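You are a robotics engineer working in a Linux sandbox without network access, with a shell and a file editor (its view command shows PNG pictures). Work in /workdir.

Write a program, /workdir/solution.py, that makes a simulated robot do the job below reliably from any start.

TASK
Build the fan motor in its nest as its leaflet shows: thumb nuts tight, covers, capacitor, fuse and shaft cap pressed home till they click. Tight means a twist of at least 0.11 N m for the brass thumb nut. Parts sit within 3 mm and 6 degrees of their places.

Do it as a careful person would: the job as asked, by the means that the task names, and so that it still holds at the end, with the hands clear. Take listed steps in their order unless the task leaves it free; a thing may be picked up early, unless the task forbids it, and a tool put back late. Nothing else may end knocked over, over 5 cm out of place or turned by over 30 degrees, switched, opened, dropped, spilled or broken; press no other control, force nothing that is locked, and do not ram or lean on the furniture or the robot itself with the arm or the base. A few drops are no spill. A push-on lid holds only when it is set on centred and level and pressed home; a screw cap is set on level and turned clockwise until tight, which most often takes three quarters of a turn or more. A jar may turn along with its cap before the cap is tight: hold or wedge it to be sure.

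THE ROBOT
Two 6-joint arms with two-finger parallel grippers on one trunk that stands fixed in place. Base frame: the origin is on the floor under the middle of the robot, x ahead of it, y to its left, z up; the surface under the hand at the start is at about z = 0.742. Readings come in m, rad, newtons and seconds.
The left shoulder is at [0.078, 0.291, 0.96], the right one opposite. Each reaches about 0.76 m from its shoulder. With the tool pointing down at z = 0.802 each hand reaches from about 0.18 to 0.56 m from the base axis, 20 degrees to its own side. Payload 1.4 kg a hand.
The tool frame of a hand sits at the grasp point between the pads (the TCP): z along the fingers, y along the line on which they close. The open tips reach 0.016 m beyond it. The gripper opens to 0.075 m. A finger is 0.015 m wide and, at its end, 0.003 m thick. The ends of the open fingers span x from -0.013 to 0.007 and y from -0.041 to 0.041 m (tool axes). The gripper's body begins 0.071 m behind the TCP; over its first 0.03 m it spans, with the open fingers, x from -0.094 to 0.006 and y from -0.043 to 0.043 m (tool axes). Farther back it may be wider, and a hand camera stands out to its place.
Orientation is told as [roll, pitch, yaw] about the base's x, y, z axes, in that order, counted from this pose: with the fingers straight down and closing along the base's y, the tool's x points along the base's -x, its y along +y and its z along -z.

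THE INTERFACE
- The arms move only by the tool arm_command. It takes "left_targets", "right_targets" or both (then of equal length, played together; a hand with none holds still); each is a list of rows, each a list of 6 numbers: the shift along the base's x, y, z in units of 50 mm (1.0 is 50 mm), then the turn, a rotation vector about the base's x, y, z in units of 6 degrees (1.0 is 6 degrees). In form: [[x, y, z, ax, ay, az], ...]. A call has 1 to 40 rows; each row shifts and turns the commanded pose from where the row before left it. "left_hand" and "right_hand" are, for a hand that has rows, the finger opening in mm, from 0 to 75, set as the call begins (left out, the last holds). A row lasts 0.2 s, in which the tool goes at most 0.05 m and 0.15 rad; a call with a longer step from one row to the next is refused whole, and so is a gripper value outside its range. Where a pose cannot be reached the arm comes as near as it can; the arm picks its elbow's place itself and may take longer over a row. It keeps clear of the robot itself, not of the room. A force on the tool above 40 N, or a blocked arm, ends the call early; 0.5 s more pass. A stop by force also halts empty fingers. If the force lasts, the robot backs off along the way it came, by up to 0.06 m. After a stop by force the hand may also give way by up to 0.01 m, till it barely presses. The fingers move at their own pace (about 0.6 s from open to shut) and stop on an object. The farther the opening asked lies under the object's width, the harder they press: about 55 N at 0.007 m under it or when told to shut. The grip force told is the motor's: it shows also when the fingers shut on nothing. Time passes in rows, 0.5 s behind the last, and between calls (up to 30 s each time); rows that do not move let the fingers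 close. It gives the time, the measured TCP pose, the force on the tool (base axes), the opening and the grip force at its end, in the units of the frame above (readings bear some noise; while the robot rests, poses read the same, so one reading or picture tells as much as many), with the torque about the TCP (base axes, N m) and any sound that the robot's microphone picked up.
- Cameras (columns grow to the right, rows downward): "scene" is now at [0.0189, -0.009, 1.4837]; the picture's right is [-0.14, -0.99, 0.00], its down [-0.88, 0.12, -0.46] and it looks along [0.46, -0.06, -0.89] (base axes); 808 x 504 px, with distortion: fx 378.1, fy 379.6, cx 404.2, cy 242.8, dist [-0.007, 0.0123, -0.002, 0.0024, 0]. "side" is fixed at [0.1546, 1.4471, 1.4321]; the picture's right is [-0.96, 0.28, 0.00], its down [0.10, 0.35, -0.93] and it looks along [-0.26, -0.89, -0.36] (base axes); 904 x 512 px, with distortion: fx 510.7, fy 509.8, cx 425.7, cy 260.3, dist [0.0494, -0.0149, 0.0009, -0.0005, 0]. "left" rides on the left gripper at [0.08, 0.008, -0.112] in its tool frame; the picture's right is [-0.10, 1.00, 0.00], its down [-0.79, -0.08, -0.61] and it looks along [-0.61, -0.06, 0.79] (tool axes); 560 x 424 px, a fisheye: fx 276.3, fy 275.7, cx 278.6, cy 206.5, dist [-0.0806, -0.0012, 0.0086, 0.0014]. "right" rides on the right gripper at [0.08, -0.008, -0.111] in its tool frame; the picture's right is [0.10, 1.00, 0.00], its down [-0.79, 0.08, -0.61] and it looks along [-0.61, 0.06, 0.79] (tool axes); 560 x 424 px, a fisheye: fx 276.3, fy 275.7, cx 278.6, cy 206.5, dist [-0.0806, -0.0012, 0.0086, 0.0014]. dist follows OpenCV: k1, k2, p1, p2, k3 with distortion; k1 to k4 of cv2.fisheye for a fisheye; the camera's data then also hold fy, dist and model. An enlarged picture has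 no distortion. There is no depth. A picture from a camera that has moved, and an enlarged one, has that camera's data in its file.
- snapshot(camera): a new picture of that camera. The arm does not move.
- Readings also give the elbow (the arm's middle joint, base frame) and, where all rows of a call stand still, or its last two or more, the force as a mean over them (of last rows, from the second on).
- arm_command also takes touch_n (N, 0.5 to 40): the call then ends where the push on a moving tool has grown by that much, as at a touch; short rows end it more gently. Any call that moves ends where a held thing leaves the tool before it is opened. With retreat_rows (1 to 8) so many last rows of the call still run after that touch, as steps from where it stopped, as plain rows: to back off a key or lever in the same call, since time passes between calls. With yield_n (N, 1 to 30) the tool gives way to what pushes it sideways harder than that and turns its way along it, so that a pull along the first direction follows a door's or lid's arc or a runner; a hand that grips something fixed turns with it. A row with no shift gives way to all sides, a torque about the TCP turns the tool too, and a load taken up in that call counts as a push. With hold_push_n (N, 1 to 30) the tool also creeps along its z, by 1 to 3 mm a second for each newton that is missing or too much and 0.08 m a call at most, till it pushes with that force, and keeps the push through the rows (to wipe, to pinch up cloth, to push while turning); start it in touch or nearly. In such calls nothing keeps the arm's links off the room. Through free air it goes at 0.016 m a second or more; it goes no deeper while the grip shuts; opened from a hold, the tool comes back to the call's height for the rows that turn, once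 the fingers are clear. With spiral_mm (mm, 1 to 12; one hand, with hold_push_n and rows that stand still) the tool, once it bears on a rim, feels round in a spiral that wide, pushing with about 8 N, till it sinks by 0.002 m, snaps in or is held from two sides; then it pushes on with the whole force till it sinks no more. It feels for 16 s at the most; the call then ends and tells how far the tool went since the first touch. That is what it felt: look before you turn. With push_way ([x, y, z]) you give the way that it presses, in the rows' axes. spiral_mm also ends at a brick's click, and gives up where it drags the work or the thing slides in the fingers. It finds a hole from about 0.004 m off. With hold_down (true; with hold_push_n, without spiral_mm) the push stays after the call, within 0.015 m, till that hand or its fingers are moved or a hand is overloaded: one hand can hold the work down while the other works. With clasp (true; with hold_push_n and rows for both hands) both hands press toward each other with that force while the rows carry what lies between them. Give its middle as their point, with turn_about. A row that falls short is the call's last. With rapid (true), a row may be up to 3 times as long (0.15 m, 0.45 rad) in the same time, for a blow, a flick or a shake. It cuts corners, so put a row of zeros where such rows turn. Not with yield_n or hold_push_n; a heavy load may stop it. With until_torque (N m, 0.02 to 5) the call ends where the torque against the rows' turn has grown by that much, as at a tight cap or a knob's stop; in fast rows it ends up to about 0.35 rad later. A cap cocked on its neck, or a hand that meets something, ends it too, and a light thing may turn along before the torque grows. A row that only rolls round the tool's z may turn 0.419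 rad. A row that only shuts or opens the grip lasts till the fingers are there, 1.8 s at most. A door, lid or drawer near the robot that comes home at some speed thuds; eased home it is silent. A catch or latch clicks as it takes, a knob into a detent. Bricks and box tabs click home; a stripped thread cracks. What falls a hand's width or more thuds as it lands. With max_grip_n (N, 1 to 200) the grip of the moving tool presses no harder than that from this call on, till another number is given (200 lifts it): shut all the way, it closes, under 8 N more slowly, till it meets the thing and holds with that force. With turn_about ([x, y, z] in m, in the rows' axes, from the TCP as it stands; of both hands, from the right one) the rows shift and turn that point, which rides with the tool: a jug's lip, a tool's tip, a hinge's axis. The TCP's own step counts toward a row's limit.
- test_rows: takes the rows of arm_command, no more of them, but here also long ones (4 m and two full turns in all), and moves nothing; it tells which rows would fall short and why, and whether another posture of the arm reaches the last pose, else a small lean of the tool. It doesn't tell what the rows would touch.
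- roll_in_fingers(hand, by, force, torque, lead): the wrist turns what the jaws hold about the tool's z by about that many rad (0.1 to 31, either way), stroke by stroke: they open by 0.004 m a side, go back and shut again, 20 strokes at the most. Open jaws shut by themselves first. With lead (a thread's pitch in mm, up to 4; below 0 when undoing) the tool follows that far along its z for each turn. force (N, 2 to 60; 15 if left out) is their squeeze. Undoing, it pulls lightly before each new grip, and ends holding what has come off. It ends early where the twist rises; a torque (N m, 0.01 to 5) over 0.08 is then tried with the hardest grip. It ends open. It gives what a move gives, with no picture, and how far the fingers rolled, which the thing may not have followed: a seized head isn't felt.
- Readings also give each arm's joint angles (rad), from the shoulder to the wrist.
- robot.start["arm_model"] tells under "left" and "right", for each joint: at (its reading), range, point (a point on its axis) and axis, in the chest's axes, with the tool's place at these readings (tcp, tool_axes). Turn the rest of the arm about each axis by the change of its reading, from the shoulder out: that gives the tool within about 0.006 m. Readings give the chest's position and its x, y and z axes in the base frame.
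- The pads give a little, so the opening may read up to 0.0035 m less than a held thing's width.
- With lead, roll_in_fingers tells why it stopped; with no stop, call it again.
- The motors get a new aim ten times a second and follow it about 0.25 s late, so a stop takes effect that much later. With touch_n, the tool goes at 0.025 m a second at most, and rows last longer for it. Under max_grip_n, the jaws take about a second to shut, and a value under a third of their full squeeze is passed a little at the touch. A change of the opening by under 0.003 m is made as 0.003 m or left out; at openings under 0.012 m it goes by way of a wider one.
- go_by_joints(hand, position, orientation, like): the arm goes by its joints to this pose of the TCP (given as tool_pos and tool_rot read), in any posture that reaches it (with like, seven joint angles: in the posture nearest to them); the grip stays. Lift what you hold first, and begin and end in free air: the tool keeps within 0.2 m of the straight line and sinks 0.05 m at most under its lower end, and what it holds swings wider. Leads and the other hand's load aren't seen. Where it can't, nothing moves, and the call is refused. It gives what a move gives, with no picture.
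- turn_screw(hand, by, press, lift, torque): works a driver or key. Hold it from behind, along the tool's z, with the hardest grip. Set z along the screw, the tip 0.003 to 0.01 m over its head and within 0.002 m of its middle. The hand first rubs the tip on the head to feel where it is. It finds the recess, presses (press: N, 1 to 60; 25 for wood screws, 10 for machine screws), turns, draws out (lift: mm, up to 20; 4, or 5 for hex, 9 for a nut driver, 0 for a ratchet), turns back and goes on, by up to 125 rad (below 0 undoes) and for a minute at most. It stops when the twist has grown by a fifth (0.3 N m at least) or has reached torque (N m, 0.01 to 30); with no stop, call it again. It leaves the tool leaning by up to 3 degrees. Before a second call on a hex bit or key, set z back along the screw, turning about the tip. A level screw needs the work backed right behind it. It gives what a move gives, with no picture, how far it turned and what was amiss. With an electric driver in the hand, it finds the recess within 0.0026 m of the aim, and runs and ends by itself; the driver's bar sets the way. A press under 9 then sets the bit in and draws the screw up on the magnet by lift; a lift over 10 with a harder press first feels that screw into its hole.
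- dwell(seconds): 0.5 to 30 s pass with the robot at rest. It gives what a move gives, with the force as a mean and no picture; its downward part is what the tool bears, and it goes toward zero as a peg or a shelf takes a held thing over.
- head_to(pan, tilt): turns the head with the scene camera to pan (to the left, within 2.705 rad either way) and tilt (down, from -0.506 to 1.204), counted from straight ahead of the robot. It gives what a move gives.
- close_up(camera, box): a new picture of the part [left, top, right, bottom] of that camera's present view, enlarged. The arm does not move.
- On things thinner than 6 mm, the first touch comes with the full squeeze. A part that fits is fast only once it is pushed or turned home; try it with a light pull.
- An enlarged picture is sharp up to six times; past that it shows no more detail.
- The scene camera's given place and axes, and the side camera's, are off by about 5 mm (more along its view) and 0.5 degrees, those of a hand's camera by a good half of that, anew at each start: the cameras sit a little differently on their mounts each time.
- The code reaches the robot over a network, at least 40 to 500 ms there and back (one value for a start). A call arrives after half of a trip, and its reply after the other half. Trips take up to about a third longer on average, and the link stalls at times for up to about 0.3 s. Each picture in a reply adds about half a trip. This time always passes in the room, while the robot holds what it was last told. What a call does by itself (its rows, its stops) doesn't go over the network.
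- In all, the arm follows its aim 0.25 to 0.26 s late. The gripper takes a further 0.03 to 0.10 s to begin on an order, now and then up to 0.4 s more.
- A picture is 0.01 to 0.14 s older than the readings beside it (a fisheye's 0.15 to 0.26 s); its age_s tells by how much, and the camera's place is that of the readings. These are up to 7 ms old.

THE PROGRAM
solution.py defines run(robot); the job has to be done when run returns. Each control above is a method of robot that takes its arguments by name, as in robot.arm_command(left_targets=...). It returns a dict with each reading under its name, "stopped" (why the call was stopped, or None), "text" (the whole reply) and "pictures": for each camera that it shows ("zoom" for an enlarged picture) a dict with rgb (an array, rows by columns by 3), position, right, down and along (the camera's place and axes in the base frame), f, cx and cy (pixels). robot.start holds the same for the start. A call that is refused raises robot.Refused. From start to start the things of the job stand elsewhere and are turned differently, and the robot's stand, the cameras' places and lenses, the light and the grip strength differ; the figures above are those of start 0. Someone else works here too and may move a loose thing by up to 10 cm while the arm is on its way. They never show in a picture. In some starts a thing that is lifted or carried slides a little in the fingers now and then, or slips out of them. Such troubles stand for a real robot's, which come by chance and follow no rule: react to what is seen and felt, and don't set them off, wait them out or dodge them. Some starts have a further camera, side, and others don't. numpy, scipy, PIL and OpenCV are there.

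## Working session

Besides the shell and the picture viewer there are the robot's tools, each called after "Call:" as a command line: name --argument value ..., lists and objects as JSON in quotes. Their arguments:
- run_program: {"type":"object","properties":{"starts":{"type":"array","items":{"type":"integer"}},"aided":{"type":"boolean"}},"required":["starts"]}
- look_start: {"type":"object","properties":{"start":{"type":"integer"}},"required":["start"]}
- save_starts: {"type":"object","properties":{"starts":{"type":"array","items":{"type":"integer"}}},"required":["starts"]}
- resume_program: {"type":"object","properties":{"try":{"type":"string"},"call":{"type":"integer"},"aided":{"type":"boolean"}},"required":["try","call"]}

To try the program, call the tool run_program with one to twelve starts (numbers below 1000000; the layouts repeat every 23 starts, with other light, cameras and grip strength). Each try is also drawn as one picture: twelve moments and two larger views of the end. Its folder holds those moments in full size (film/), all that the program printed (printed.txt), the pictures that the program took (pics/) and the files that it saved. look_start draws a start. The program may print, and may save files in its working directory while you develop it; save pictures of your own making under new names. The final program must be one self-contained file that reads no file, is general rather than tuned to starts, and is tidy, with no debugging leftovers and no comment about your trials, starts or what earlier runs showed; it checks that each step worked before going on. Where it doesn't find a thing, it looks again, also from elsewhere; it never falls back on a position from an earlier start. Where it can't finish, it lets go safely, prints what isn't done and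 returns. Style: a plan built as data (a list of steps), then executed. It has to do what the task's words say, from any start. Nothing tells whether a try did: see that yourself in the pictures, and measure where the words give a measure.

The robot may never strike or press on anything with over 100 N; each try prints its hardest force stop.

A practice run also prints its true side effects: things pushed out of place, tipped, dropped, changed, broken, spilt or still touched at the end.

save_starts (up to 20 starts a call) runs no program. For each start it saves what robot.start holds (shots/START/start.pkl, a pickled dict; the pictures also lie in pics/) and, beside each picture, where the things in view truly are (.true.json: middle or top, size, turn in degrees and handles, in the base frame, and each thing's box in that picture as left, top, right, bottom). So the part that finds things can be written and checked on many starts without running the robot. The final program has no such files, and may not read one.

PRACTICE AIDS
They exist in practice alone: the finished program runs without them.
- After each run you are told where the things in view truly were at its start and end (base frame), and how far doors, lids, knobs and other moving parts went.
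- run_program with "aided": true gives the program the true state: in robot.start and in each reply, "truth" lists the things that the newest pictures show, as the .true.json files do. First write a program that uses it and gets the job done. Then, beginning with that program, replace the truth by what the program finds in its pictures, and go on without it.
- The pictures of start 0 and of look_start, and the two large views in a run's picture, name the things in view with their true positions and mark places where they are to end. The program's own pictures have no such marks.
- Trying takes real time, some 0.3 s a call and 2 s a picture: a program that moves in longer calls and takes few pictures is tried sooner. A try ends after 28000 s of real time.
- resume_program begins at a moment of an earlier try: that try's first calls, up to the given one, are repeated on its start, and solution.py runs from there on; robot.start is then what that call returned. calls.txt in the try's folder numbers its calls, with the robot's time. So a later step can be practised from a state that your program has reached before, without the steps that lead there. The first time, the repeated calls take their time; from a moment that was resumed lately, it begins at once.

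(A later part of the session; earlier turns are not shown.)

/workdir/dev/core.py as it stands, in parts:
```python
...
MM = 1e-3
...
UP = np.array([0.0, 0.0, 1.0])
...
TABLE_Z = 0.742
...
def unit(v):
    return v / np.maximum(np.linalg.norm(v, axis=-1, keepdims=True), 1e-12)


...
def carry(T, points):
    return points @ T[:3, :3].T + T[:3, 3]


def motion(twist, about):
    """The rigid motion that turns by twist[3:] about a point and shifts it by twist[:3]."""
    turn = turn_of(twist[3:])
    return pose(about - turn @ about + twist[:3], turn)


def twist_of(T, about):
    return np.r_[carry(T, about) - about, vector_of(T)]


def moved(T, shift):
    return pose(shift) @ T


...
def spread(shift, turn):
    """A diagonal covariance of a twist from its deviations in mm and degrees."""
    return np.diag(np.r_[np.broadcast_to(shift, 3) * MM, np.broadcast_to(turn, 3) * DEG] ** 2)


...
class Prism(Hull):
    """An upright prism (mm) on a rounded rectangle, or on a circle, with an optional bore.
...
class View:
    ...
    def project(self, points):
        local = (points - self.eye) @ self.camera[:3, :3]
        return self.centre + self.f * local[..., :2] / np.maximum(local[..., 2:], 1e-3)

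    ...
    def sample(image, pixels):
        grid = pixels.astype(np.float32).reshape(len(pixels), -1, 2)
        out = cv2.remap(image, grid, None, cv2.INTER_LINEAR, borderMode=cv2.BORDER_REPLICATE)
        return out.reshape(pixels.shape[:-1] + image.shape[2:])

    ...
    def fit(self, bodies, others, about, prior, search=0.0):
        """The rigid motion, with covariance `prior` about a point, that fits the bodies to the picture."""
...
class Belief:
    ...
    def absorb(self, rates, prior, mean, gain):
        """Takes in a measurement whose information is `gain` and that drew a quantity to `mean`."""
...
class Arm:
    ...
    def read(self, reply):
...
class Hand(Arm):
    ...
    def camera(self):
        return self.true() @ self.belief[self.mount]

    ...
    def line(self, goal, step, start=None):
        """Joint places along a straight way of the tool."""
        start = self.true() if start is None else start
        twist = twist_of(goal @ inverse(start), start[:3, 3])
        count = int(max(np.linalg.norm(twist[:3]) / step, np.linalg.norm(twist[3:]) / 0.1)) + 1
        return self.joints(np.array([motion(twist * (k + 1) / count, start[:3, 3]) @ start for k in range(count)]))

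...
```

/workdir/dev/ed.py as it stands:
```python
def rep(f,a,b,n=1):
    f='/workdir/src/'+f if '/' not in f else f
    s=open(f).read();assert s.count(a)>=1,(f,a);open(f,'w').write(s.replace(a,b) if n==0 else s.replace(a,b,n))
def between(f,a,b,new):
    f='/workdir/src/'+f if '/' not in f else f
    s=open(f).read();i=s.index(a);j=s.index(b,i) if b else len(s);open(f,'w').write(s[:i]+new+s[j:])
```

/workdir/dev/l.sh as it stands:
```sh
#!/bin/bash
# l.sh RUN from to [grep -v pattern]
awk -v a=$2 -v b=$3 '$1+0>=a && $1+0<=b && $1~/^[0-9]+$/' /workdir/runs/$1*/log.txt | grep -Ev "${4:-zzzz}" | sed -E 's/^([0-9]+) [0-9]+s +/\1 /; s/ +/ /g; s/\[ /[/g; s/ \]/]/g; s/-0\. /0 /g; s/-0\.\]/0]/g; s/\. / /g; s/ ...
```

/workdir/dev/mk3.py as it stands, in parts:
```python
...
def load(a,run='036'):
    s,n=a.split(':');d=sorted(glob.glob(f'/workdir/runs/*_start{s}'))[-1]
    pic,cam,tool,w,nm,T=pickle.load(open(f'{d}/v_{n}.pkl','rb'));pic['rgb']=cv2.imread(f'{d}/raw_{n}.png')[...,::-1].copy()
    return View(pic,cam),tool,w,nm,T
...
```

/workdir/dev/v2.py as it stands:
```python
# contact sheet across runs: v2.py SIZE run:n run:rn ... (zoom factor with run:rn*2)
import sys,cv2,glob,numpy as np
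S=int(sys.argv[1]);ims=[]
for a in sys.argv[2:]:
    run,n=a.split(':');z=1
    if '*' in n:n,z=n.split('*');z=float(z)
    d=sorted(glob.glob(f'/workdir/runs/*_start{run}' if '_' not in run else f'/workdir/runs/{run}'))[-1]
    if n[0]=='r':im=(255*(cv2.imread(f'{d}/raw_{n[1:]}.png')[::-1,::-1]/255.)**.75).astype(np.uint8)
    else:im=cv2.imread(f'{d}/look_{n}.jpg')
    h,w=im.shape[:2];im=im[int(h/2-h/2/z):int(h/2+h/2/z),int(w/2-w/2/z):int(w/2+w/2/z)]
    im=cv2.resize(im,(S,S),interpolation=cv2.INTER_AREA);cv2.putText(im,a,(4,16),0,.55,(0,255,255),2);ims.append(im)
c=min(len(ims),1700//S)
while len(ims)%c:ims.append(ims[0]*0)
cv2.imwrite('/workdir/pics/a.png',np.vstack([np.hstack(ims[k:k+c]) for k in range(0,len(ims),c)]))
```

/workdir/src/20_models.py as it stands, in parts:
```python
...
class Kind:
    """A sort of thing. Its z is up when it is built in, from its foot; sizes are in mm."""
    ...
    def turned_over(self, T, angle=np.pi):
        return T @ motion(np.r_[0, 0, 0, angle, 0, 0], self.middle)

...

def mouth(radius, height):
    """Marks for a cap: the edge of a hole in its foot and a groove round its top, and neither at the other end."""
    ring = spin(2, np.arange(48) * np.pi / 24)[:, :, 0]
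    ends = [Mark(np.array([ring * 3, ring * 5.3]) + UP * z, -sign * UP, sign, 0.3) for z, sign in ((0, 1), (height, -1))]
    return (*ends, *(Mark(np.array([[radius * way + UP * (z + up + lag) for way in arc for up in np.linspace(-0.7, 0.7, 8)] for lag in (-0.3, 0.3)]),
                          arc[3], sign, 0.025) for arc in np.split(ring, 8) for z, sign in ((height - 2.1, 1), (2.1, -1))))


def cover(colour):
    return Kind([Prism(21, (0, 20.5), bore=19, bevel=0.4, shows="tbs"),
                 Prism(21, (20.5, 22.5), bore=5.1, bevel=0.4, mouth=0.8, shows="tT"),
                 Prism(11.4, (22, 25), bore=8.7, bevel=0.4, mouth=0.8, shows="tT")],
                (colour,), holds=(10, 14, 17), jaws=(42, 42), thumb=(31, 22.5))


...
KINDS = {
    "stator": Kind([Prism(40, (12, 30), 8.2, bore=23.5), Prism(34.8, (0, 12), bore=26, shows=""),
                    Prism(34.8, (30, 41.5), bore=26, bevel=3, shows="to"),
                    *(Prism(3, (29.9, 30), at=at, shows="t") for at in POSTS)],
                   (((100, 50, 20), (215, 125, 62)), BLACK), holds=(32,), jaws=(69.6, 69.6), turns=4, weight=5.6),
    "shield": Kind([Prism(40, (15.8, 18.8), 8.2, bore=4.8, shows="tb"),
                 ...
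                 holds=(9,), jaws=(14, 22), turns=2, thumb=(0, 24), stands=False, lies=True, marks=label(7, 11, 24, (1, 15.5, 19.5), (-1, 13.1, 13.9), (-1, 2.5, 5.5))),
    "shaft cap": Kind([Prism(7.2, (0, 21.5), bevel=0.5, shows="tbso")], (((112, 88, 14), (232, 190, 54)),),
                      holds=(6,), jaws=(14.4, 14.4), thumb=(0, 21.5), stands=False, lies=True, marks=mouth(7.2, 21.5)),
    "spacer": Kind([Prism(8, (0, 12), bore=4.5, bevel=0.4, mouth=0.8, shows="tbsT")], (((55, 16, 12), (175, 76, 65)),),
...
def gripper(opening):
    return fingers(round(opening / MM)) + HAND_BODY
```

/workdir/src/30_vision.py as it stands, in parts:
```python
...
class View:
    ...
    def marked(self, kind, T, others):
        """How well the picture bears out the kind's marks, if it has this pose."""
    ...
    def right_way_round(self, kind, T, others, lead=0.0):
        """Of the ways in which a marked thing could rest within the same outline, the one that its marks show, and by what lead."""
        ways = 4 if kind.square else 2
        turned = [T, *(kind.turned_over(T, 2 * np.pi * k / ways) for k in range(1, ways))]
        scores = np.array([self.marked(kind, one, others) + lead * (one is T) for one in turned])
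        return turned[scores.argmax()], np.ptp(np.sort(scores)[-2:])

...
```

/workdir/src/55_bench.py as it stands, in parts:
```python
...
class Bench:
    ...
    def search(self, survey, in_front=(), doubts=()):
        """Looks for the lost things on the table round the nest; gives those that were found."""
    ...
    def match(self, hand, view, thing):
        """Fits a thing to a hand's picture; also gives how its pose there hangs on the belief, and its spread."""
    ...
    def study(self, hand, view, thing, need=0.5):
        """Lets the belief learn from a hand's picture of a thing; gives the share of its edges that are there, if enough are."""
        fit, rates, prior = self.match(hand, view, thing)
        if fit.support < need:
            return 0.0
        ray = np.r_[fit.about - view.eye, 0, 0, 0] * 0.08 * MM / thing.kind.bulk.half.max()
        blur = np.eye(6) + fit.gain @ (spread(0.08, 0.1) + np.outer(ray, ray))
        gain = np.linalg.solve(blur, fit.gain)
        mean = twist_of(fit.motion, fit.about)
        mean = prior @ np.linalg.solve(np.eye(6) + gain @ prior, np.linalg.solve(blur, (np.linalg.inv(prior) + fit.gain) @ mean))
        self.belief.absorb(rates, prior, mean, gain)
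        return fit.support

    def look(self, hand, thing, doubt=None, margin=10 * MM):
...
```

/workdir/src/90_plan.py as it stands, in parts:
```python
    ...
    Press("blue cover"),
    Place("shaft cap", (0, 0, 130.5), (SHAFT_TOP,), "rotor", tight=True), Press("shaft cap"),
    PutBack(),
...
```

View /workdir/pics/a.png

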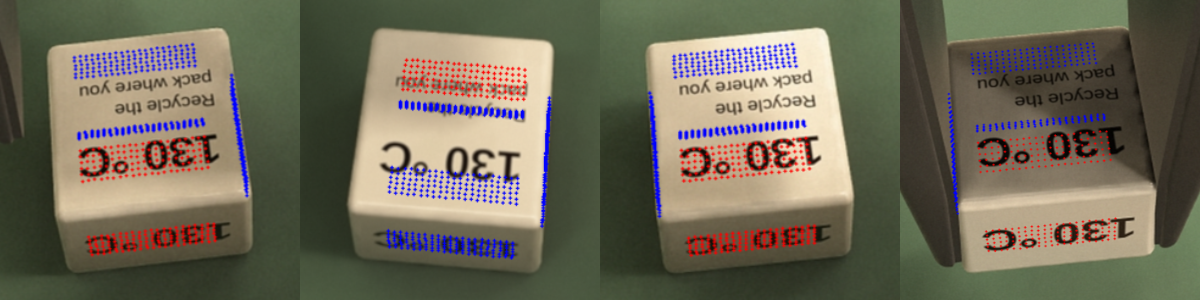

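```bash
cd /workdir; for s in 69 70 71 72 73 75 78; do awk '/STEP 31/{f=1} f' runs/036_start$s/log.txt | grep -E "see shaft|take.grip|snap" | tail -4 | sed -E 's/ +/ /g' | cut -c1-140; done; python dev/v2.py 400 70:r1001*1.2 70:1001*1.2 72:r970*1.2 69:969*1.2
```

```text
953 2606s see shaft cap ok sup 0.88 n78 d [ 0. -0.1 -0.1] [ 0.1 -0. 0. ] at [ -0. -1.5 152.5] tilt [-0.7 -0.6] yaw 29.9
956 2610s see shaft cap ok sup 0.90 n88 d [-0. 0.1 0.1] [-0. -0.1 -0. ] at [ -1.7 -3.2 145.1] tilt [0.3 0.7] yaw 29.8
962 2621s TEXT heard: snap
969 2631s see shaft cap ok sup 0.95 n92 d [-2.7 2. 3.2] [0.4 0.1 0. ] at [ -0.2 -0.9 131.5] tilt [-0.2 -0.5] yaw 30.0
983 2498s see shaft cap ok sup 0.86 n43 d [-1.1 -0.1 0.1] [-0.1 0.1 -0. ] at [ 3.1 -2.6 162.2] tilt [-1.2 -0.4] yaw 89.7
986 2503s see shaft cap ok sup 0.90 n46 d [-0.8 -0. 0. ] [ 0. 0.2 -0. ] at [ 0.6 1.3 157.5] tilt [-0.2 -0.2] yaw 90.1
994 2516s TEXT heard: snap
1001 2526s see shaft cap ok sup 0.75 n121 d [-4.9 -0.2 0.7] [ 0.1 -0.5 0. ] at [ -0.1 -1. 130.5] tilt [0. 0.2] yaw 90.0
1065 2975s see shaft cap ok sup 0.93 n63 d [ 0.4 -0.6 0.1] [-0.6 -0. 0. ] at [ -4.5 -4. 163. ] tilt [-0.4 0.6] yaw 0.1
1068 2980s see shaft cap ok sup 0.93 n69 d [ 0.2 -0.2 0.1] [-0.5 -0.1 -0. ] at [ -0.3 -0. 156.4] tilt [-0.3 0.2] yaw 0.3
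1074 2993s TEXT heard: snap
1081 3004s see shaft cap ok sup 0.85 n109 d [-3.3 2.5 -1.1] [-2.5 -2.3 0. ] at [ -0.7 -0.7 129.7] tilt [-3.6 0.2] yaw 0.0
953 2593s see shaft cap ok sup 0.96 n55 d [-0.1 -0.2 -0.1] [-0. -0. 0.] at [ 2. -2.7 162.7] tilt [0. 0.1] yaw 135.0
956 2598s see shaft cap ok sup 0.96 n61 d [-0.1 -0.1 -0.1] [-0.1 0.1 -0. ] at [ 0.1 -0.2 158.1] tilt [ 0.1 -0.1] yaw 135.1
963 2611s TEXT heard: snap
970 2621s see shaft cap ok sup 0.91 n76 d [-1.4 -1.2 -1. ] [ 0.9 -0.4 -0. ] at [ 0.1 -0.4 129.7] tilt [ 1. -0.5] yaw 135.0
953 2880s see shaft cap ok sup 0.89 n49 d [-0.6 -0.1 -0.1] [0. 0.3 0. ] at [ -0.4 -2.3 163.5] tilt [-0.1 0.1] yaw 90.2
956 2886s see shaft cap ok sup 0.87 n68 d [-0.4 -0.1 0. ] [ 0.2 0.2 -0. ] at [ 0.3 0.4 158.2] tilt [0.1 0.4] yaw 90.1
964 2904s TEXT heard: snap
971 2916s see shaft cap ok sup 0.85 n120 d [-4.1 -0.1 -0.3] [-0.1 2.6 -0. ] at [ 0. -1. 129.9] tilt [-0.1 3.1] yaw 90.0
938 2515s see shaft cap ok sup 0.79 n65 d [-0.2 0.2 0.3] [-0.4 -0.4 0. ] at [ 0.8 -0.4 150.9] tilt [-1. -0.] yaw 150.0
941 2519s see shaft cap ok sup 0.87 n97 d [-0. 0.2 0.2] [ 0.1 0.6 -0. ] at [ -2.6 0.1 144.6] tilt [1.1 0.6] yaw 149.9
948 2532s TEXT heard: snap
955 2542s see shaft cap ok sup 0.96 n91 d [-1.6 2.3 2.9] [0.1 0.3 0. ] at [ -0.7 0.4 131.3] tilt [-0.5 0.2] yaw 150.0
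965 2783s see shaft cap ok sup 0.91 n95 d [ 0.6 -0.3 -0.9] [ 1. 1.8 -0. ] at [-145.3 -98.5 35.7] tilt [2.1 0.9] yaw 123.8
968 2790s see shaft cap ok sup 0.90 n79 d [ 0.2 -0.1 -0.2] [-0.1 -0.1 0. ] at [ 0.3 0.9 160.4] tilt [-0.3 0.5] yaw 120.3
980 2812s TEXT heard: snap
987 2823s see shaft cap ok sup 0.96 n86 d [-1.9 3. 1.6] [-0.4 0.2 -0. ] at [ -1.2 0.5 129.7] tilt [-1. 0.5] yaw 120.0
```

View /workdir/pics/a.png

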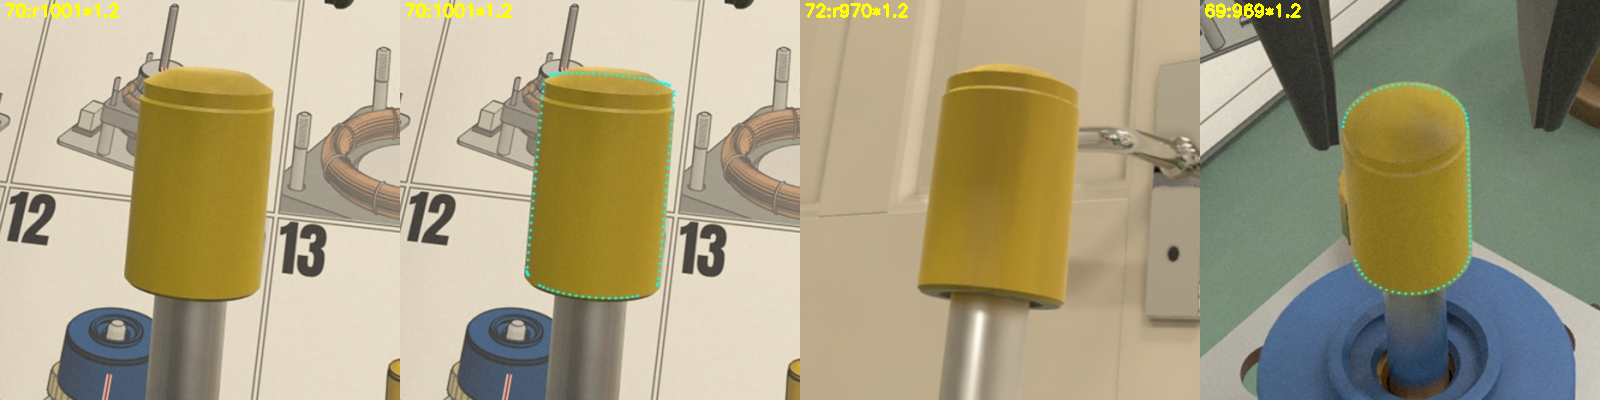

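```bash
cd /workdir; cat > dev/capm.py <<'E'
from mk3 import *
ims=[]
for a in '70:1001 72:970 73:971 71:1081'.split():
    V,tool,w,nm,T=load(a)   # T = seat as believed
    c=T[:3,3]*[1,1,0]+UP*TABLE_Z;side=unit(np.cross(c-V.eye,UP));S=20
    u,z=np.meshgrid(np.arange(-10,10,1/S),np.arange(157,126,-1/S))
    im=V.sample(V.rgb,V.project(c+u[...,None]*MM*side+z[...,None]*MM*UP)).copy()
    for k in range(-10,11):cv2.line(im,((k+10)*S,0),((k+10)*S,10+10*(k%5==0)),(255,0,0),1);cv2.line(im,((k+10)*S,300),((k+10)*S,310+10*(k%5==0)),(255,0,0),1);cv2.line(im,((k+10)*S,590),((k+10)*S,600+10*(k%5==0)),(255,0,0),1)
    for k in range(126,157):
        for x in(20,370):cv2.line(im,(x,(157-k)*S),(x+10+10*(k%5==0),(157-k)*S),(255,0,0),1)
        if k%5==0:cv2.putText(im,str(k),(0,(157-k)*S-3),0,.4,(255,0,0),1)
    ims.append(im[...,::-1]);print(a,(V.eye-c)/MM)
cv2.imwrite('/workdir/pics/a.png',np.hstack(ims))
E
cd dev; python capm.py; cd ..; for s in 69 70 72 73 75 78; do awk '/STEP 31/{f=1} f' runs/036_start$s/log.txt | grep -E "take.grip" | grep -o "w[0-9.]* g[0-9]*"; done | tr '\n' ' '; sed -n 48,154p src/10_solids.py
```

```text
70:1001 [-145.62  -11.92  168.56]
72:970 [ -92.82 -102.56  117.13]
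73:971 [-148.7    -2.99  151.32]
71:1081 [-93.18 105.84 128.36]
w13.8 g55 w13.8 g55 w14.1 g56 w14.1 g57 w14.1 g56 w14.0 g58 w13.9 g51 w14.0 g52 w13.7 g52 w13.8 g50 w13.9 g49         return np.zeros((0, 3)), np.zeros((0, 3))


class Prism(Hull):
    """An upright prism (mm) on a rounded rectangle, or on a circle, with an optional bore.

    `shows` names its usable edges: t(op), b(ottom), s(ides), and T, B for the bore's rims; with o,
    only those on its outline count. `bevel` breaks the outer rims and `mouth` the bore's.
    """

    def __init__(self, half, z, corner=None, bore=0.0, at=(0, 0), bevel=0.0, mouth=0.0, shows="tbsTB"):
        self.half, self.hole = np.broadcast_to(half, 2) * MM, np.broadcast_to(bore, 2) * MM
        self.corner = self.half[0] if corner is None else corner * MM
        self.hole_corner = 0.1 * MM if np.ndim(bore) else bore * MM
        self.z, self.at = np.array(z) * MM, np.array(at) * MM
        self.bevel, self.mouth, self.shows = bevel * MM, mouth * MM, shows
        self.planes = np.r_[self.walls(self.half, self.corner), [[0, 0, 1, -self.z[1]], [0, 0, -1, self.z[0]]]]
        self.bore = self.walls(self.hole, self.hole_corner) if self.hole.any() else None
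        ring = self.outline(self.half, self.corner, 4 * MM)[0]
        self.corners = np.r_[ring + UP * self.z[0], ring + UP * self.z[1]]
        self.bound()

    def walls(self, half, corner):
        count = 24 if corner > 2 * MM else 8
        normal = spin(2, np.arange(count) * 2 * np.pi / count)[:, :, 0]
        return np.c_[normal, -normal[:, :2] @ self.at - np.abs(normal[:, :2]) @ (half - corner) - corner]

    def outline(self, half, corner, step):
        """Points round the outline, about `step` apart, and their outward normals."""
        points, normals = [], []
        centres = (half - corner) * np.array([[1, 1], [-1, 1], [-1, -1], [1, -1]])
        arcs = max(1, round(corner * np.pi / 2 / step))
        for k in range(4):
            normal = spin(2, (k + (np.arange(arcs) + 0.5) / arcs) * np.pi / 2)[:, :2, 0]
            points.append(centres[k] + corner * normal)
            normals.append(normal)
            side = centres[(k + 1) % 4] - centres[k]
            count = round(np.linalg.norm(side) / step)
            normal = np.tile(spin(2, (k + 1) * np.pi / 2)[:2, 0], (count, 1))
            points.append(centres[k] + corner * normal + np.outer(np.arange(count) + 0.5, side) / max(count, 1))
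            normals.append(normal)
        points, normals = np.vstack(points) + self.at, np.vstack(normals)
        return np.c_[points, np.zeros(len(points))], np.c_[normals, np.zeros(len(points))]

    def skin(self):
        """Points all over the solid's faces."""
        step = np.clip(self.half.min() / 3, 3 * MM, 7 * MM)
        heights = np.linspace(*self.z, int(np.ptp(self.z) / step) + 2)
        ring = self.outline(self.half, self.corner, step)[0]
        x, y = (np.linspace(-half, half, int(2 * half / step) + 2) for half in self.half)
        face = np.array([(*(self.at + (a, b)), self.z[1]) for a in x for b in y])
        return np.vstack([face[self.distance(face) < 0.1 * MM], *(ring + UP * z for z in heights)])

    def edges(self, eye, step):
        """Points and tangents of the edges that face the eye."""
        points, tangents = [np.zeros((0, 3))], [np.zeros((0, 3))]
        for letter, z, cap in (("t", self.z[1], 1), ("b", self.z[0], -1)):
            for name, half, corner, side, bevel in ((letter, self.half, self.corner, 1, self.bevel),
                                                    (letter.upper(), self.hole, self.hole_corner, -1, self.mouth)):
                if name not in self.shows or corner <= 0:
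                    continue
                ring, normal = self.outline(half, corner, step)
                ring, wall = ring + UP * z, side * normal
                sight = eye - ring
                flat, steep, slant = cap * sight[:, 2] > 0, (sight * wall).sum(1) > 0, (sight * (wall + cap * UP)).sum(1) > 0
                rims = [(ring - bevel * wall, flat, slant), (ring - bevel * cap * UP, slant, steep)] if bevel else [(ring, flat, steep)]
                for rim, one, other in rims:
                    keep = one ^ other if "o" in self.shows else one | other
                    points.append(rim[keep])
                    tangents.append(np.cross(UP, normal[keep]))
        if "s" in self.shows:
            low, high = self.z + [self.bevel, -self.bevel]
            count = max(1, int((high - low) / step))
            heights = low + (np.arange(count) + 0.5) / count * (high - low)
            for signs in itertools.product((1, -1), repeat=2):
                centre = self.at + (self.half - self.corner) * signs
                away = eye[:2] - centre
                opening = np.arccos(min(1, self.corner / np.linalg.norm(away)))
                for angle in heading(away) + np.array([opening, -opening]):
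                    normal = np.array([np.cos(angle), np.sin(angle)])
                    if (normal * signs >= 0).all():
                        points.append(np.c_[np.tile(centre + self.corner * normal, (count, 1)), heights])
                        tangents.append(np.tile(UP, (count, 1)))
        return np.vstack(points), np.vstack(tangents)


class Wire(Hull):
    """A line of edge (mm) with no body."""

    def __init__(self, points):
        self.corners = np.asarray(points, float) * MM
        self.bound()

    def hides(self, eye, points, slack):
        return np.zeros(len(points), bool)

    def distance(self, points):
        return np.ones(points.shape[:-1])

    def edges(self, eye, step):
        points, tangents = [], []
        for a, b in zip(self.corners, self.corners[1:]):
            count = max(1, round(np.linalg.norm(b - a) / step))
            points.append(a + np.outer(np.arange(count) + 0.5, b - a) / count)
            tangents.append(np.tile(unit(b - a), (count, 1)))
        return np.vstack(points), np.vstack(tangents)
```

View /workdir/pics/a.png

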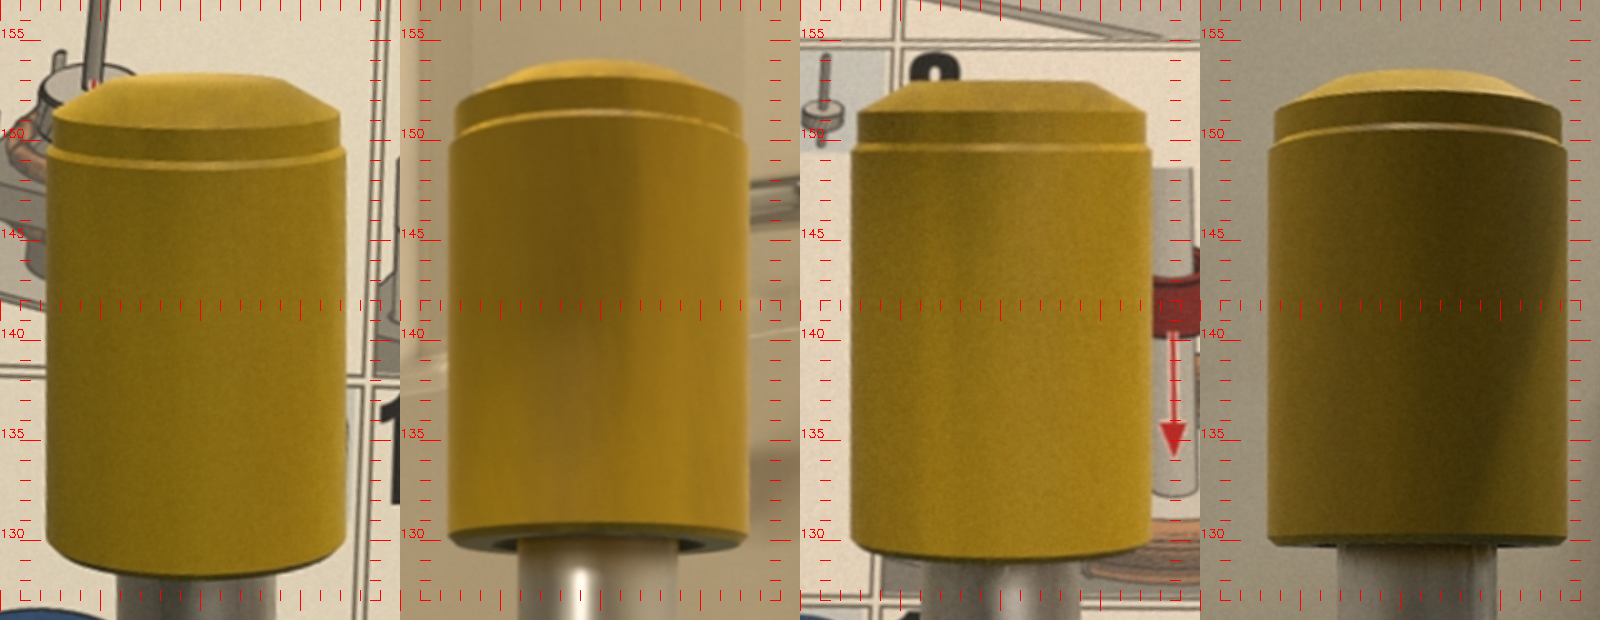

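```bash
cd /workdir; python - <<'E'
import sys;sys.path.insert(0,'dev')
from ed import *
rep('20_models.py','''Kind([Prism(7.2, (0, 21.5), bevel=0.5, shows="tbso")], (((112, 88, 14), (232, 190, 54)),),
                      holds=(6,), jaws=(14.4, 14.4), thumb=(0, 21.5), stands=False, lies=True, marks=mouth(7.2, 21.5)),''',
'''Kind([Prism(7.5, (0, 20.1), bevel=0.4, shows="tbso"), Prism(7.2, (20.1, 21.7), shows="to"),
                       Prism(4.8, (21.7, 23.3), shows="to")], (((112, 88, 14), (232, 190, 54)),),
                      holds=(6,), jaws=(15, 15), thumb=(0, 23.3), stands=False, lies=True, marks=mouth(7.4, 20, 23.3)),''')
rep('20_models.py','def mouth(radius, height):\n    """Marks for a cap: the edge of a hole in its foot and a groove round its top, and neither at the other end."""','def mouth(radius, step, height):\n    """Marks for a cap: the edge of a hole in its foot and a step round its top, and neither at the other end."""')
rep('20_models.py','((height - 2.1, 1), (2.1, -1))','((step, 1), (height - step, -1))')
rep('90_plan.py','(0, 0, 130.5)','(0, 0, 129.5)')
rep('55_bench.py','''        self.belief.absorb(rates, prior, mean, gain)
        return fit.support''','''        self.belief.absorb(rates, prior, mean, gain)
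        view.camera = hand.camera()
        return fit.support''')
E
python dev/build.py; cat > dev/bias.py <<'E'
# depth bias of each kind, from the pictures of parts just let go in their seats
from mk3 import *
import re,collections
D=collections.defaultdict(list)
for d in sorted(glob.glob(f'/workdir/runs/{sys.argv[1]}*')):
    ctx='';step=0
    for l in open(d+'/log.txt'):
        if m:=re.search(r'STEP (\d+)',l):step=int(m[1])
        if m:=re.match(r'(\d+) \d+s +([lr]) (\S+) ',l):ctx=m[3]
        m=re.match(r'(\d+) \d+s +see (.*) ok sup (\S+)',l)
        if m and 'inspect' in ctx and m[2]!='nest':
            V,tool,w,nm,T=load(d.split('start')[1]+':'+m[1]);k=KINDS[nm];c=carry(T,k.middle)
            if nm=='shaft cap':T=moved(T,UP*(TABLE_Z+.1295-T[2,3]))
            f=V.fit([(k.solids,T)],[(gripper(w)[:3],tool)],c,spread(3,2),.006)
            x=twist_of(f.motion,c)[:3]/MM;r=unit(c-V.eye);h=unit(r*[1,1,0])
            D[nm,step].append((x@h,x[2],f.support,-r[2]))
for k,v in D.items():
    v=np.array(v);print(k,len(v),'away',np.round(v[:,0],1),'z',np.round(v[:,1],1),'sup %.2f'%v[:,2].mean())
E
cd dev; python bias.py 036
```

```text
('fuse', 3) 8 away [-1.5  1.2  1.7  2.   0.8 -1.   4.1 -0.4] z [ 0.8  0.1  3.2  2.2  0.1  0.4 -2.3  3.2] sup 0.61
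('capacitor', 5) 7 away [0.2 0.5 0.9 0.7 1.3 1.3 0.9] z [ 3.5  0.7  1.4  0.1 -0.4 -0.4  0.9] sup 0.64
('bush', 7) 8 away [-9.3  0.2  0.2 -0.2  0.2 -8.3 -8.7 -3. ] z [ 9.2 -0.1 -0.2  0.3 -0.5  8.1  9.3  3.7] sup 0.44
('felt ring', 9) 8 away [ 0.3  0.6 -0.4  0.3  0.4 -0.   0.2 -0.7] z [ 0.  -0.3  0.4 -0.2 -0.2  0.4 -0.5  2.8] sup 0.64
('black cover', 10) 7 away [-0.3 -0.5 -0.5 -0.2  0.  -0.3 -0.2] z [3.5 0.3 3.4 3.1 1.3 3.2 3.1] sup 0.74
('black cover', 11) 6 away [-0.3 -0.3 -0.1 -0.5 -0.5 -0.1] z [2.1 2.2 1.8 0.2 2.4 1.8] sup 0.77
('spacer', 12) 7 away [-0.4  0.3  0.  -2.1 -0.5 -6.5 -1.2] z [1.  0.6 0.7 2.  1.3 6.6 2.5] sup 0.64
('stator', 14) 7 away [-1.  -0.4 -1.1 -1.  -0.5 -0.7 -0.8] z [ 0.2  0.  -0.3 -0.3 -0.5 -0.7 -0.5] sup 0.75
('rotor', 15) 7 away [-1.5 -1.4 -1.3  1.5  1.4 -0.9  0.2] z [1.9 1.6 0.3 3.4 0.4 0.8 0.6] sup 0.58
('spacer', 16) 7 away [-0.7  0.1 -0.8 -0.2 -1.1 -0.9 -0.4] z [ 0.1  0.2 -0.3 -0.  -0.2 -0.2 -0.5] sup 0.73
('shield', 17) 7 away [-0.4 -0.1 -0.8 -0.4 -0.5 -0.3 -0.8] z [ 0.4  0.3 -0.  -0.   0.   0.1  0.1] sup 0.75
('nut', 18) 7 away [1.5 0.8 1.2 1.4 0.9 0.9 0.7] z [-1.1 -1.7 -0.7 -1.6 -1.7 -2.2 -0.7] sup 0.83
('nut', 20) 7 away [0.6 0.2 1.2 1.3 0.9 1.1 1.1] z [-1.4 -1.1 -2.  -2.  -1.5 -0.8 -0.9] sup 0.79
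('nut', 22) 7 away [0.3 0.9 0.6 1.1 0.5 0.9 0.8] z [-1.3 -1.4 -1.3 -1.6 -1.  -0.6 -1.3] sup 0.81
('nut', 24) 7 away [0.8 0.2 0.7 1.  1.1 1.3 0.2] z [-1.8 -1.7 -1.7 -1.8 -1.4 -1.3 -0.3] sup 0.83
('bush', 26) 7 away [-0.6  0.7 -0.4 -0.1 -0.6 -0.4 -0.1] z [ 0.6  1.2 -0.3 -0.   0.2  0.3 -0.5] sup 0.54
('felt ring', 28) 7 away [0.6 0.8 0.7 0.8 1.  0.5 0.6] z [-0.8 -0.6 -1.1 -0.9 -0.8 -0.3 -0.9] sup 0.58
('blue cover', 29) 7 away [-1.2 -0.9 -0.9 -0.8 -1.  -0.8 -0.9] z [1.6 1.1 0.4 0.8 0.9 1.3 1. ] sup 0.69
('shaft cap', 31) 7 away [ 0.4  1.   1.6  1.5  0.7  0.4 -1. ] z [ 0.7  0.1  0.2  0.5  0.1  0.5 -0.5] sup 0.84
('capacitor', 6) 1 away [3.] z [-1.6] sup 0.62
```

```bash
cd /workdir; grep -n "STEP 1[56]" runs/036_start78/log.txt | cut -c1-40; awk '/STEP 15/{f=1} /STEP 16/{f=0} f' runs/036_start78/log.txt | grep -E "enter\.|see (rotor|spacer)|rise" | sed -E 's/^([0-9]+) [0-9]+s +/\1 /; s/ +/ /g; s/\[ /[/g; s/ \]/]/g; s/ yaw [-0-9.]+//; s/ w[0-9.]+ g[0-9]+//; s/ n[0-9]+ d .*\] at/ at/' | sed -n '6,44p' | cut -c1-110; bash dev/l.sh 036_start69 778 790 | cut -c1-130;  bash dev/l.sh 036_start72 337 350 | cut -c1-130; grep -h "take.grip" runs/036*/log.txt | grep -oE "w(39|4[0-9])\.[0-9] g[0-9]+" | tr '\n' ' '
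```

```text
385:322 807s ==== STEP 15 set the rotor 
484:410 985s ==== STEP 16 set the spacer
342 see spacer NO sup 0.00 at [-0.3 0.1 35.5] tilt [0.1 0.6]
345 see rotor ok sup 0.63 at [0.3 -1.3 86.9] tilt [-0. 0.3]
345 see spacer NO sup 0.00 at [-0.3 0.1 35.5] tilt [0.1 0.6]
346 r enter.glide 10 at [-1.2 1. 55.9] tilt [0. -0.2] F [0.6 -0.8 -2.2] 
349 r enter.glide 4 at [0.7 2.2 48.2] tilt [-0.1 -0.7] F [0.5 0.5 -2.] 
350 r enter.rub 15 at [0.1 3.7 48.6] tilt [-0.1 -0.9] F [0.8 0.8 -3.8] 
352 see rotor ok sup 0.61 at [0.9 3.3 47.5] tilt [-0.2 -0.7]
352 see spacer NO sup 0.00 at [-0.3 0.1 35.5] tilt [0.1 0.6]
353 r rise.glide 3 at [0.2 -0.2 52.6] tilt [-0.1 0.1] F [-0.3 0. -3.9] 
354 r enter.glide 2 at [-1.4 -0.7 53.] tilt [0.2 0.2] F [0.8 -0.4 -3.6] 
357 r enter.glide 5 at [1. 2.7 47.6] tilt [-0. -0.7] F [-0.3 0.8 -0.7] 
358 r enter.rub 15 at [0.4 4.5 48.2] tilt [-0.1 -1.1] F [-0.3 -0.1 -2.7] 
360 see rotor ok sup 0.62 at [0.7 4.4 47.4] tilt [-0.1 -0.9]
360 see spacer NO sup 0.00 at [-0.3 0.1 35.5] tilt [0.1 0.6]
361 r rise.glide 3 at [1.1 1.2 51.3] tilt [-0.1 -0.1] F [0.4 0.3 -4.] 
362 r enter.glide 2 at [-1. 0.4 53.7] tilt [0.1 0.3] F [-0.5 -1.4 -4.4] 
366 r enter.glide 4 at [1. 4.3 47.4] tilt [0. -0.8] F [0.6 0.7 -2.] 
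367 r enter.rub 15 at [0.5 5.6 48.1] tilt [0. -1.1] F [0.6 0.8 -2.3] 
369 see rotor ok sup 0.59 at [0.2 4.8 47.4] tilt [-0. -0.8]
369 see spacer NO sup 0.00 at [-0.3 0.1 35.5] tilt [0.1 0.6]
370 r rise.glide 3 at [-0.3 2.7 51.7] tilt [-0. -0.5] F [0. 0.2 -5.4] 
371 r enter.glide 3 at [-1.1 -1. 54.8] tilt [0.2 -0.1] F [1.7 2.4 -3.1] 
372 r enter.glide 4 at [0.4 1.4 46.8] tilt [-0.1 -0.9] F [-0.4 -1.1 -0.5] 
373 r enter.rub 15 at [0.7 1.7 47.6] tilt [-0. -0.9] F [-0.6 -0.3 -3.8] 
375 see rotor ok sup 0.60 at [0.6 1.6 47.4] tilt [-0.1 -0.9]
375 see spacer NO sup 0.00 at [-0.3 0.1 35.5] tilt [0.1 0.6]
376 r rise.glide 3 at [0.4 1.5 53.3] tilt [-0.2 -0.9] F [0.4 -0.6 -4.2] 
377 r enter.glide 2 at [-2.6 -0.3 53.4] tilt [0.4 0.1] F [0.5 -0.2 -4.] 
380 r enter.glide 4 at [-1. 3.6 47.6] tilt [-0. -0.9] F [-0.8 -0.9 -1.7] 
381 r enter.rub 15 at [-0.2 3.9 47.8] tilt [-0. -0.8] F [0. 0.8 -2.6] 
383 see rotor ok sup 0.61 at [0.2 3.7 47.3] tilt [-0. -0.8]
383 see spacer NO sup 0.00 at [-0.3 0.1 35.5] tilt [0.1 0.6]
384 r rise.glide 3 at [-0.1 0.8 51.8] tilt [0. -0.1] F [0.5 0. -3.6] 
385 r enter.glide 2 at [1.1 0.3 55.] tilt [0.1 -0.2] F [0. 0.1 -4.3] 
386 r enter.glide 4 at [-0.9 2.7 47.2] tilt [0.2 -0.6] F [-0.2 -0.5 -2.4] 
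387 r enter.rub 15 at [1.2 3.3 47.8] tilt [-0. -0.8] F [-0.2 0.4 -2.1] 
389 see rotor ok sup 0.63 at [1. 3.1 47.3] tilt [0. -0.8]
389 see spacer NO sup 0.00 at [-0.3 0.1 35.5] tilt [0.1 0.6]
390 r rise.glide 3 at [0.7 1.3 52.3] tilt [-0.1 -0.2] F [1.1 2.1 -3.4] 
778 l take.glide 5 tcp [327.5 227.8 769.5] F [-0.3 0 0.8] w30.5 g0 
779 l home_in.nudge 2 tcp [329.3 226.8 770.1] F [0.8 -0.2 -1.5] w30.5 g0 
780 l take.grip 2 tcp [329.5 226.8 770.2] F [0.4 -0.7 -0.5] w14.6 g55 
781 l take.settle 20 at [-208.9 -111.3 34.1] tilt [0.3 0.3] yaw 89.9 F [0.1 0.2 0.3] w14.6 g55 
782 see bush ok sup 0.88 n236 d [0.3 -0.2 -0.5] [0.2 -0.2 0] at [-208.9 -111.2 33.8] tilt [0.5 0.1] yaw 89.9
782 PLAN bush left pitch 16>16 final True cost 0.8 open 22 goal at [0 0 86.8] tilt [0 0] yaw 75.0
783 STOPPED stopped in row 4 (left hand): the held thing left the tool; the commanded pose is now the measured one
784 l travel.settle 29 at [-207.4 -106.1 102.4] tilt [0.7 0.3] yaw 89.9 F [-0.2 0.8 0.3] w0.0 g37 
784 PRINT Trouble: stopped in row 4 (left hand): the held thing left the tool; the commanded pose is now the measured one
785 l clear_hands.park 19 tcp [102.6 524.8 994.8] F [0.1 -0.1 -0.3] w0.0 g38 
789 SURVEY lost []
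789 PLAN bush left pitch 16>16 final True cost 3.0 open 30 goal at [0 0 86.8] tilt [0 0] yaw -0.0
790 l travel.settle 34 tcp [324 236.8 804.6] F [1 0.4 0] w30.0 g0 
337 r take.grip 2 tcp [602.9 -12.9 824.4] F [-3.2 -1.9 0.4] w7.3 g57 
338 r take.settle 20 at [-18.4 115.5 29.1] tilt [-0.2 0.8] yaw 90.1 F [2 0.6 -2.5] w7.3 g58 
339 see rotor ok sup 0.57 n133 d [1.7 1.5 0.7] [0.3 0.2 0] at [-20 116.8 29.8] tilt [0 0.9] yaw 90.0
339 PLAN rotor right pitch 39>40 final True cost 0.8 open 14 goal at [0 0 14.3] tilt [0 0] yaw 90.0
340 STOPPED stopped in row 7 (right hand): the held thing left the tool; the commanded pose is now the measured one
341 r travel.settle 26 at [-12.8 47.8 155.8] tilt [0.7 -0.5] yaw 90.6 F [0.1 -0.1 0.1] w0.0 g39 
341 PRINT Trouble: stopped in row 7 (right hand): the held thing left the tool; the commanded pose is now the measured one
342 r clear_hands.park 26 tcp [105.7 -523.3 1001.6] F [-0.2 -1.4 1] w0.0 g39 
346 SURVEY lost []
346 PLAN rotor left pitch -12>76 final True cost 8.8 open 22 goal at [0 0 14.3] tilt [0 0] yaw -0.0
348 l travel.settle 43 tcp [610.8 89.2 797.9] F [1.4 -1.2 0.4] w21.9 g0 
349 see rotor ok sup 0.70 n100 d [0.7 -1.7 0.3] [-0.1 -0.1 1.1] at [-24.8 92.4 20.9] tilt [-45.6 34.7] yaw 144.8
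350 l approach.settle 16 tcp [609.8 87.4 799] F [0.2 0 0.2] w21.9 g0 
w40.8 g55 w41.3 g55 w41.4 g56 w41.4 g56 w41.0 g52 w41.3 g52 w41.3 g57 w41.3 g57 w41.2 g51 w41.2 g50 w41.0 g52 w41.8 g52 w41.0 g50 w41.3 g50 
```

```bash
cd /workdir; python - <<'E'
import sys;sys.path.insert(0,'dev')
from ed import *
rep('20_models.py','''    return Kind([Prism(21, (0, 20.5), bore=19, bevel=0.4, shows="tbs"),
                 Prism(21, (20.5, 22.5), bore=5.1, bevel=0.4, mouth=0.8, shows="tT"),
                 Prism(11.4, (22, 25), bore=8.7, bevel=0.4, mouth=0.8, shows="tT")],
                (colour,), holds=(10, 14, 17), jaws=(42, 42), thumb=(31, 22.5))''','''    return Kind([Prism(21.2, (0, 20.5), bore=19, bevel=0.4, shows="tbs"),
                 Prism(21.2, (20.5, 22.5), bore=5.1, bevel=0.4, mouth=0.8, shows="tT"),
                 Prism(11.5, (22, 25), bore=8.8, bevel=0.4, mouth=0.8, shows="tT")],
                (colour,), holds=(10, 14, 17), jaws=(42.4, 42.4), thumb=(31, 22.5))''')
rep('30_vision.py','''        turned = [T, *(kind.turned_over(T, 2 * np.pi * k / ways) for k in range(1, ways))]
        scores = np.array([self.marked(kind, one, others) + lead * (one is T) for one in turned])
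        return turned[scores.argmax()], np.ptp(np.sort(scores)[-2:])''','''        turned = [kind.turned_over(T, 2 * np.pi * k / ways) for k in range(ways)]
        fits = [self.fit([(kind.solids, one)], others, carry(T, kind.middle), spread(2, 2), 4 * MM) for one in turned]
        scores = np.array([self.marked(kind, fit.motion @ one, others) + 8 * fit.support for fit, one in zip(fits, turned)])
        scores[0] += lead
        return turned[scores.argmax()] if scores.argmax() else T, np.ptp(np.sort(scores)[-2:])''')
E
python dev/build.py; cat > dev/mk4.py <<'E'
from mk3 import *
import re
U=[]
for d in sorted(glob.glob(f'/workdir/runs/{sys.argv[1]}*')):
    for m in re.finditer(r'^(\d+) \d+s +marks',open(d+'/log.txt').read(),re.M):
        a=d.split('start')[1]+':'+m[1];V,tool,w,nm,T=load(a);k=KINDS[nm];oth=[(gripper(w)[:3],tool)]
        if nm not in sys.argv[2]:continue
        f=V.fit([(k.solids,T)],oth,carry(T,k.middle),spread(4,3),.015);T=f.motion@T
        T1,mg=V.right_way_round(k,T,oth)
        T2=k.turned_over(T1);T2=V.fit([(k.solids,T2)],oth,carry(T,k.middle),spread(4,3),.015).motion@T2;T3,mg2=V.right_way_round(k,T2,oth)
        if T3[:3,2]@T1[:3,2]<.5:mg2=-mg2
        u=V.project(carry(T1,k.corners));c=(u.min(0)+u.max(0))/2;h=np.ptp(u,axis=0).max()*.62
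        im=(255*(V.rgb/255.)**.8).astype(np.uint8);cv2.arrowedLine(im,tuple(V.project(carry(T1,UP*k.height)).astype(int).tolist()),tuple(V.project(carry(T1,UP*(k.height+.005))).astype(int).tolist()),(255,0,255),5)
        im=cv2.resize(cv2.getRectSubPix(im,(int(2*h),int(2*h)),tuple(c)),(140,140),interpolation=cv2.INTER_AREA)[::-1,::-1,::-1].copy()
        cv2.putText(im,'%s %.1f %.1f'%(a,mg,mg2),(2,12),0,.42,(0,0,255) if min(mg,mg2)<1 else (0,255,255),1);U.append((min(mg,mg2),im))
print(len(U),np.percentile([u[0] for u in U],[5,25,50]))
ims=[m for _,m in sorted(U,key=lambda x:x[0])][:int(sys.argv[3])]
cv2.imwrite(f'/workdir/pics/{sys.argv[4]}.png',np.vstack([np.hstack(ims[k:k+10]) for k in range(0,len(ims),10)]))
E
cd dev; python mk4.py 036 "shaft cap" 20 a & python mk4.py 036 "fuse capacitor" 10 b; wait; python -c "
import cv2,numpy as np;cv2.imwrite('../pics/a.png',np.vstack([cv2.imread('../pics/a.png'),cv2.imread('../pics/b.png')]))"
```

```text
61 [0.33 2.86 5.09]
146 [1.03 2.77 3.43]
```

View /workdir/pics/a.png

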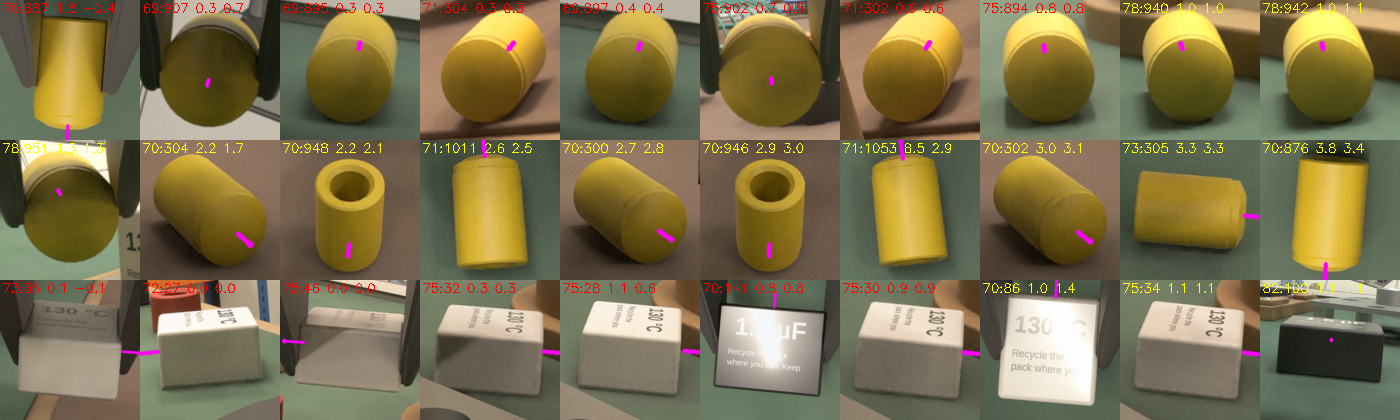

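```bash
cd /workdir; python - <<'E'
import sys;sys.path.insert(0,'dev')
from ed import *
rep('20_models.py','Prism(4.8, (21.7, 23.3), shows="to")','Prism(4.8, (21.7, 23.3), shows="")')
rep('30_vision.py','+ 8 * fit.support','+ 5 * fit.support')
E
python dev/build.py; cd dev;python mk4.py 036 "shaft cap" 20 a; python bias.py 036 | grep "shaft cap"
```

```text
61 [0.43 2.25 4.57]
('shaft cap', 31) 7 away [-0.3  0.6  1.2  0.9  0.3  0.2 -1. ] z [ 1.3  0.3  0.2  0.4  0.3  0.6 -0.5] sup 0.95
```

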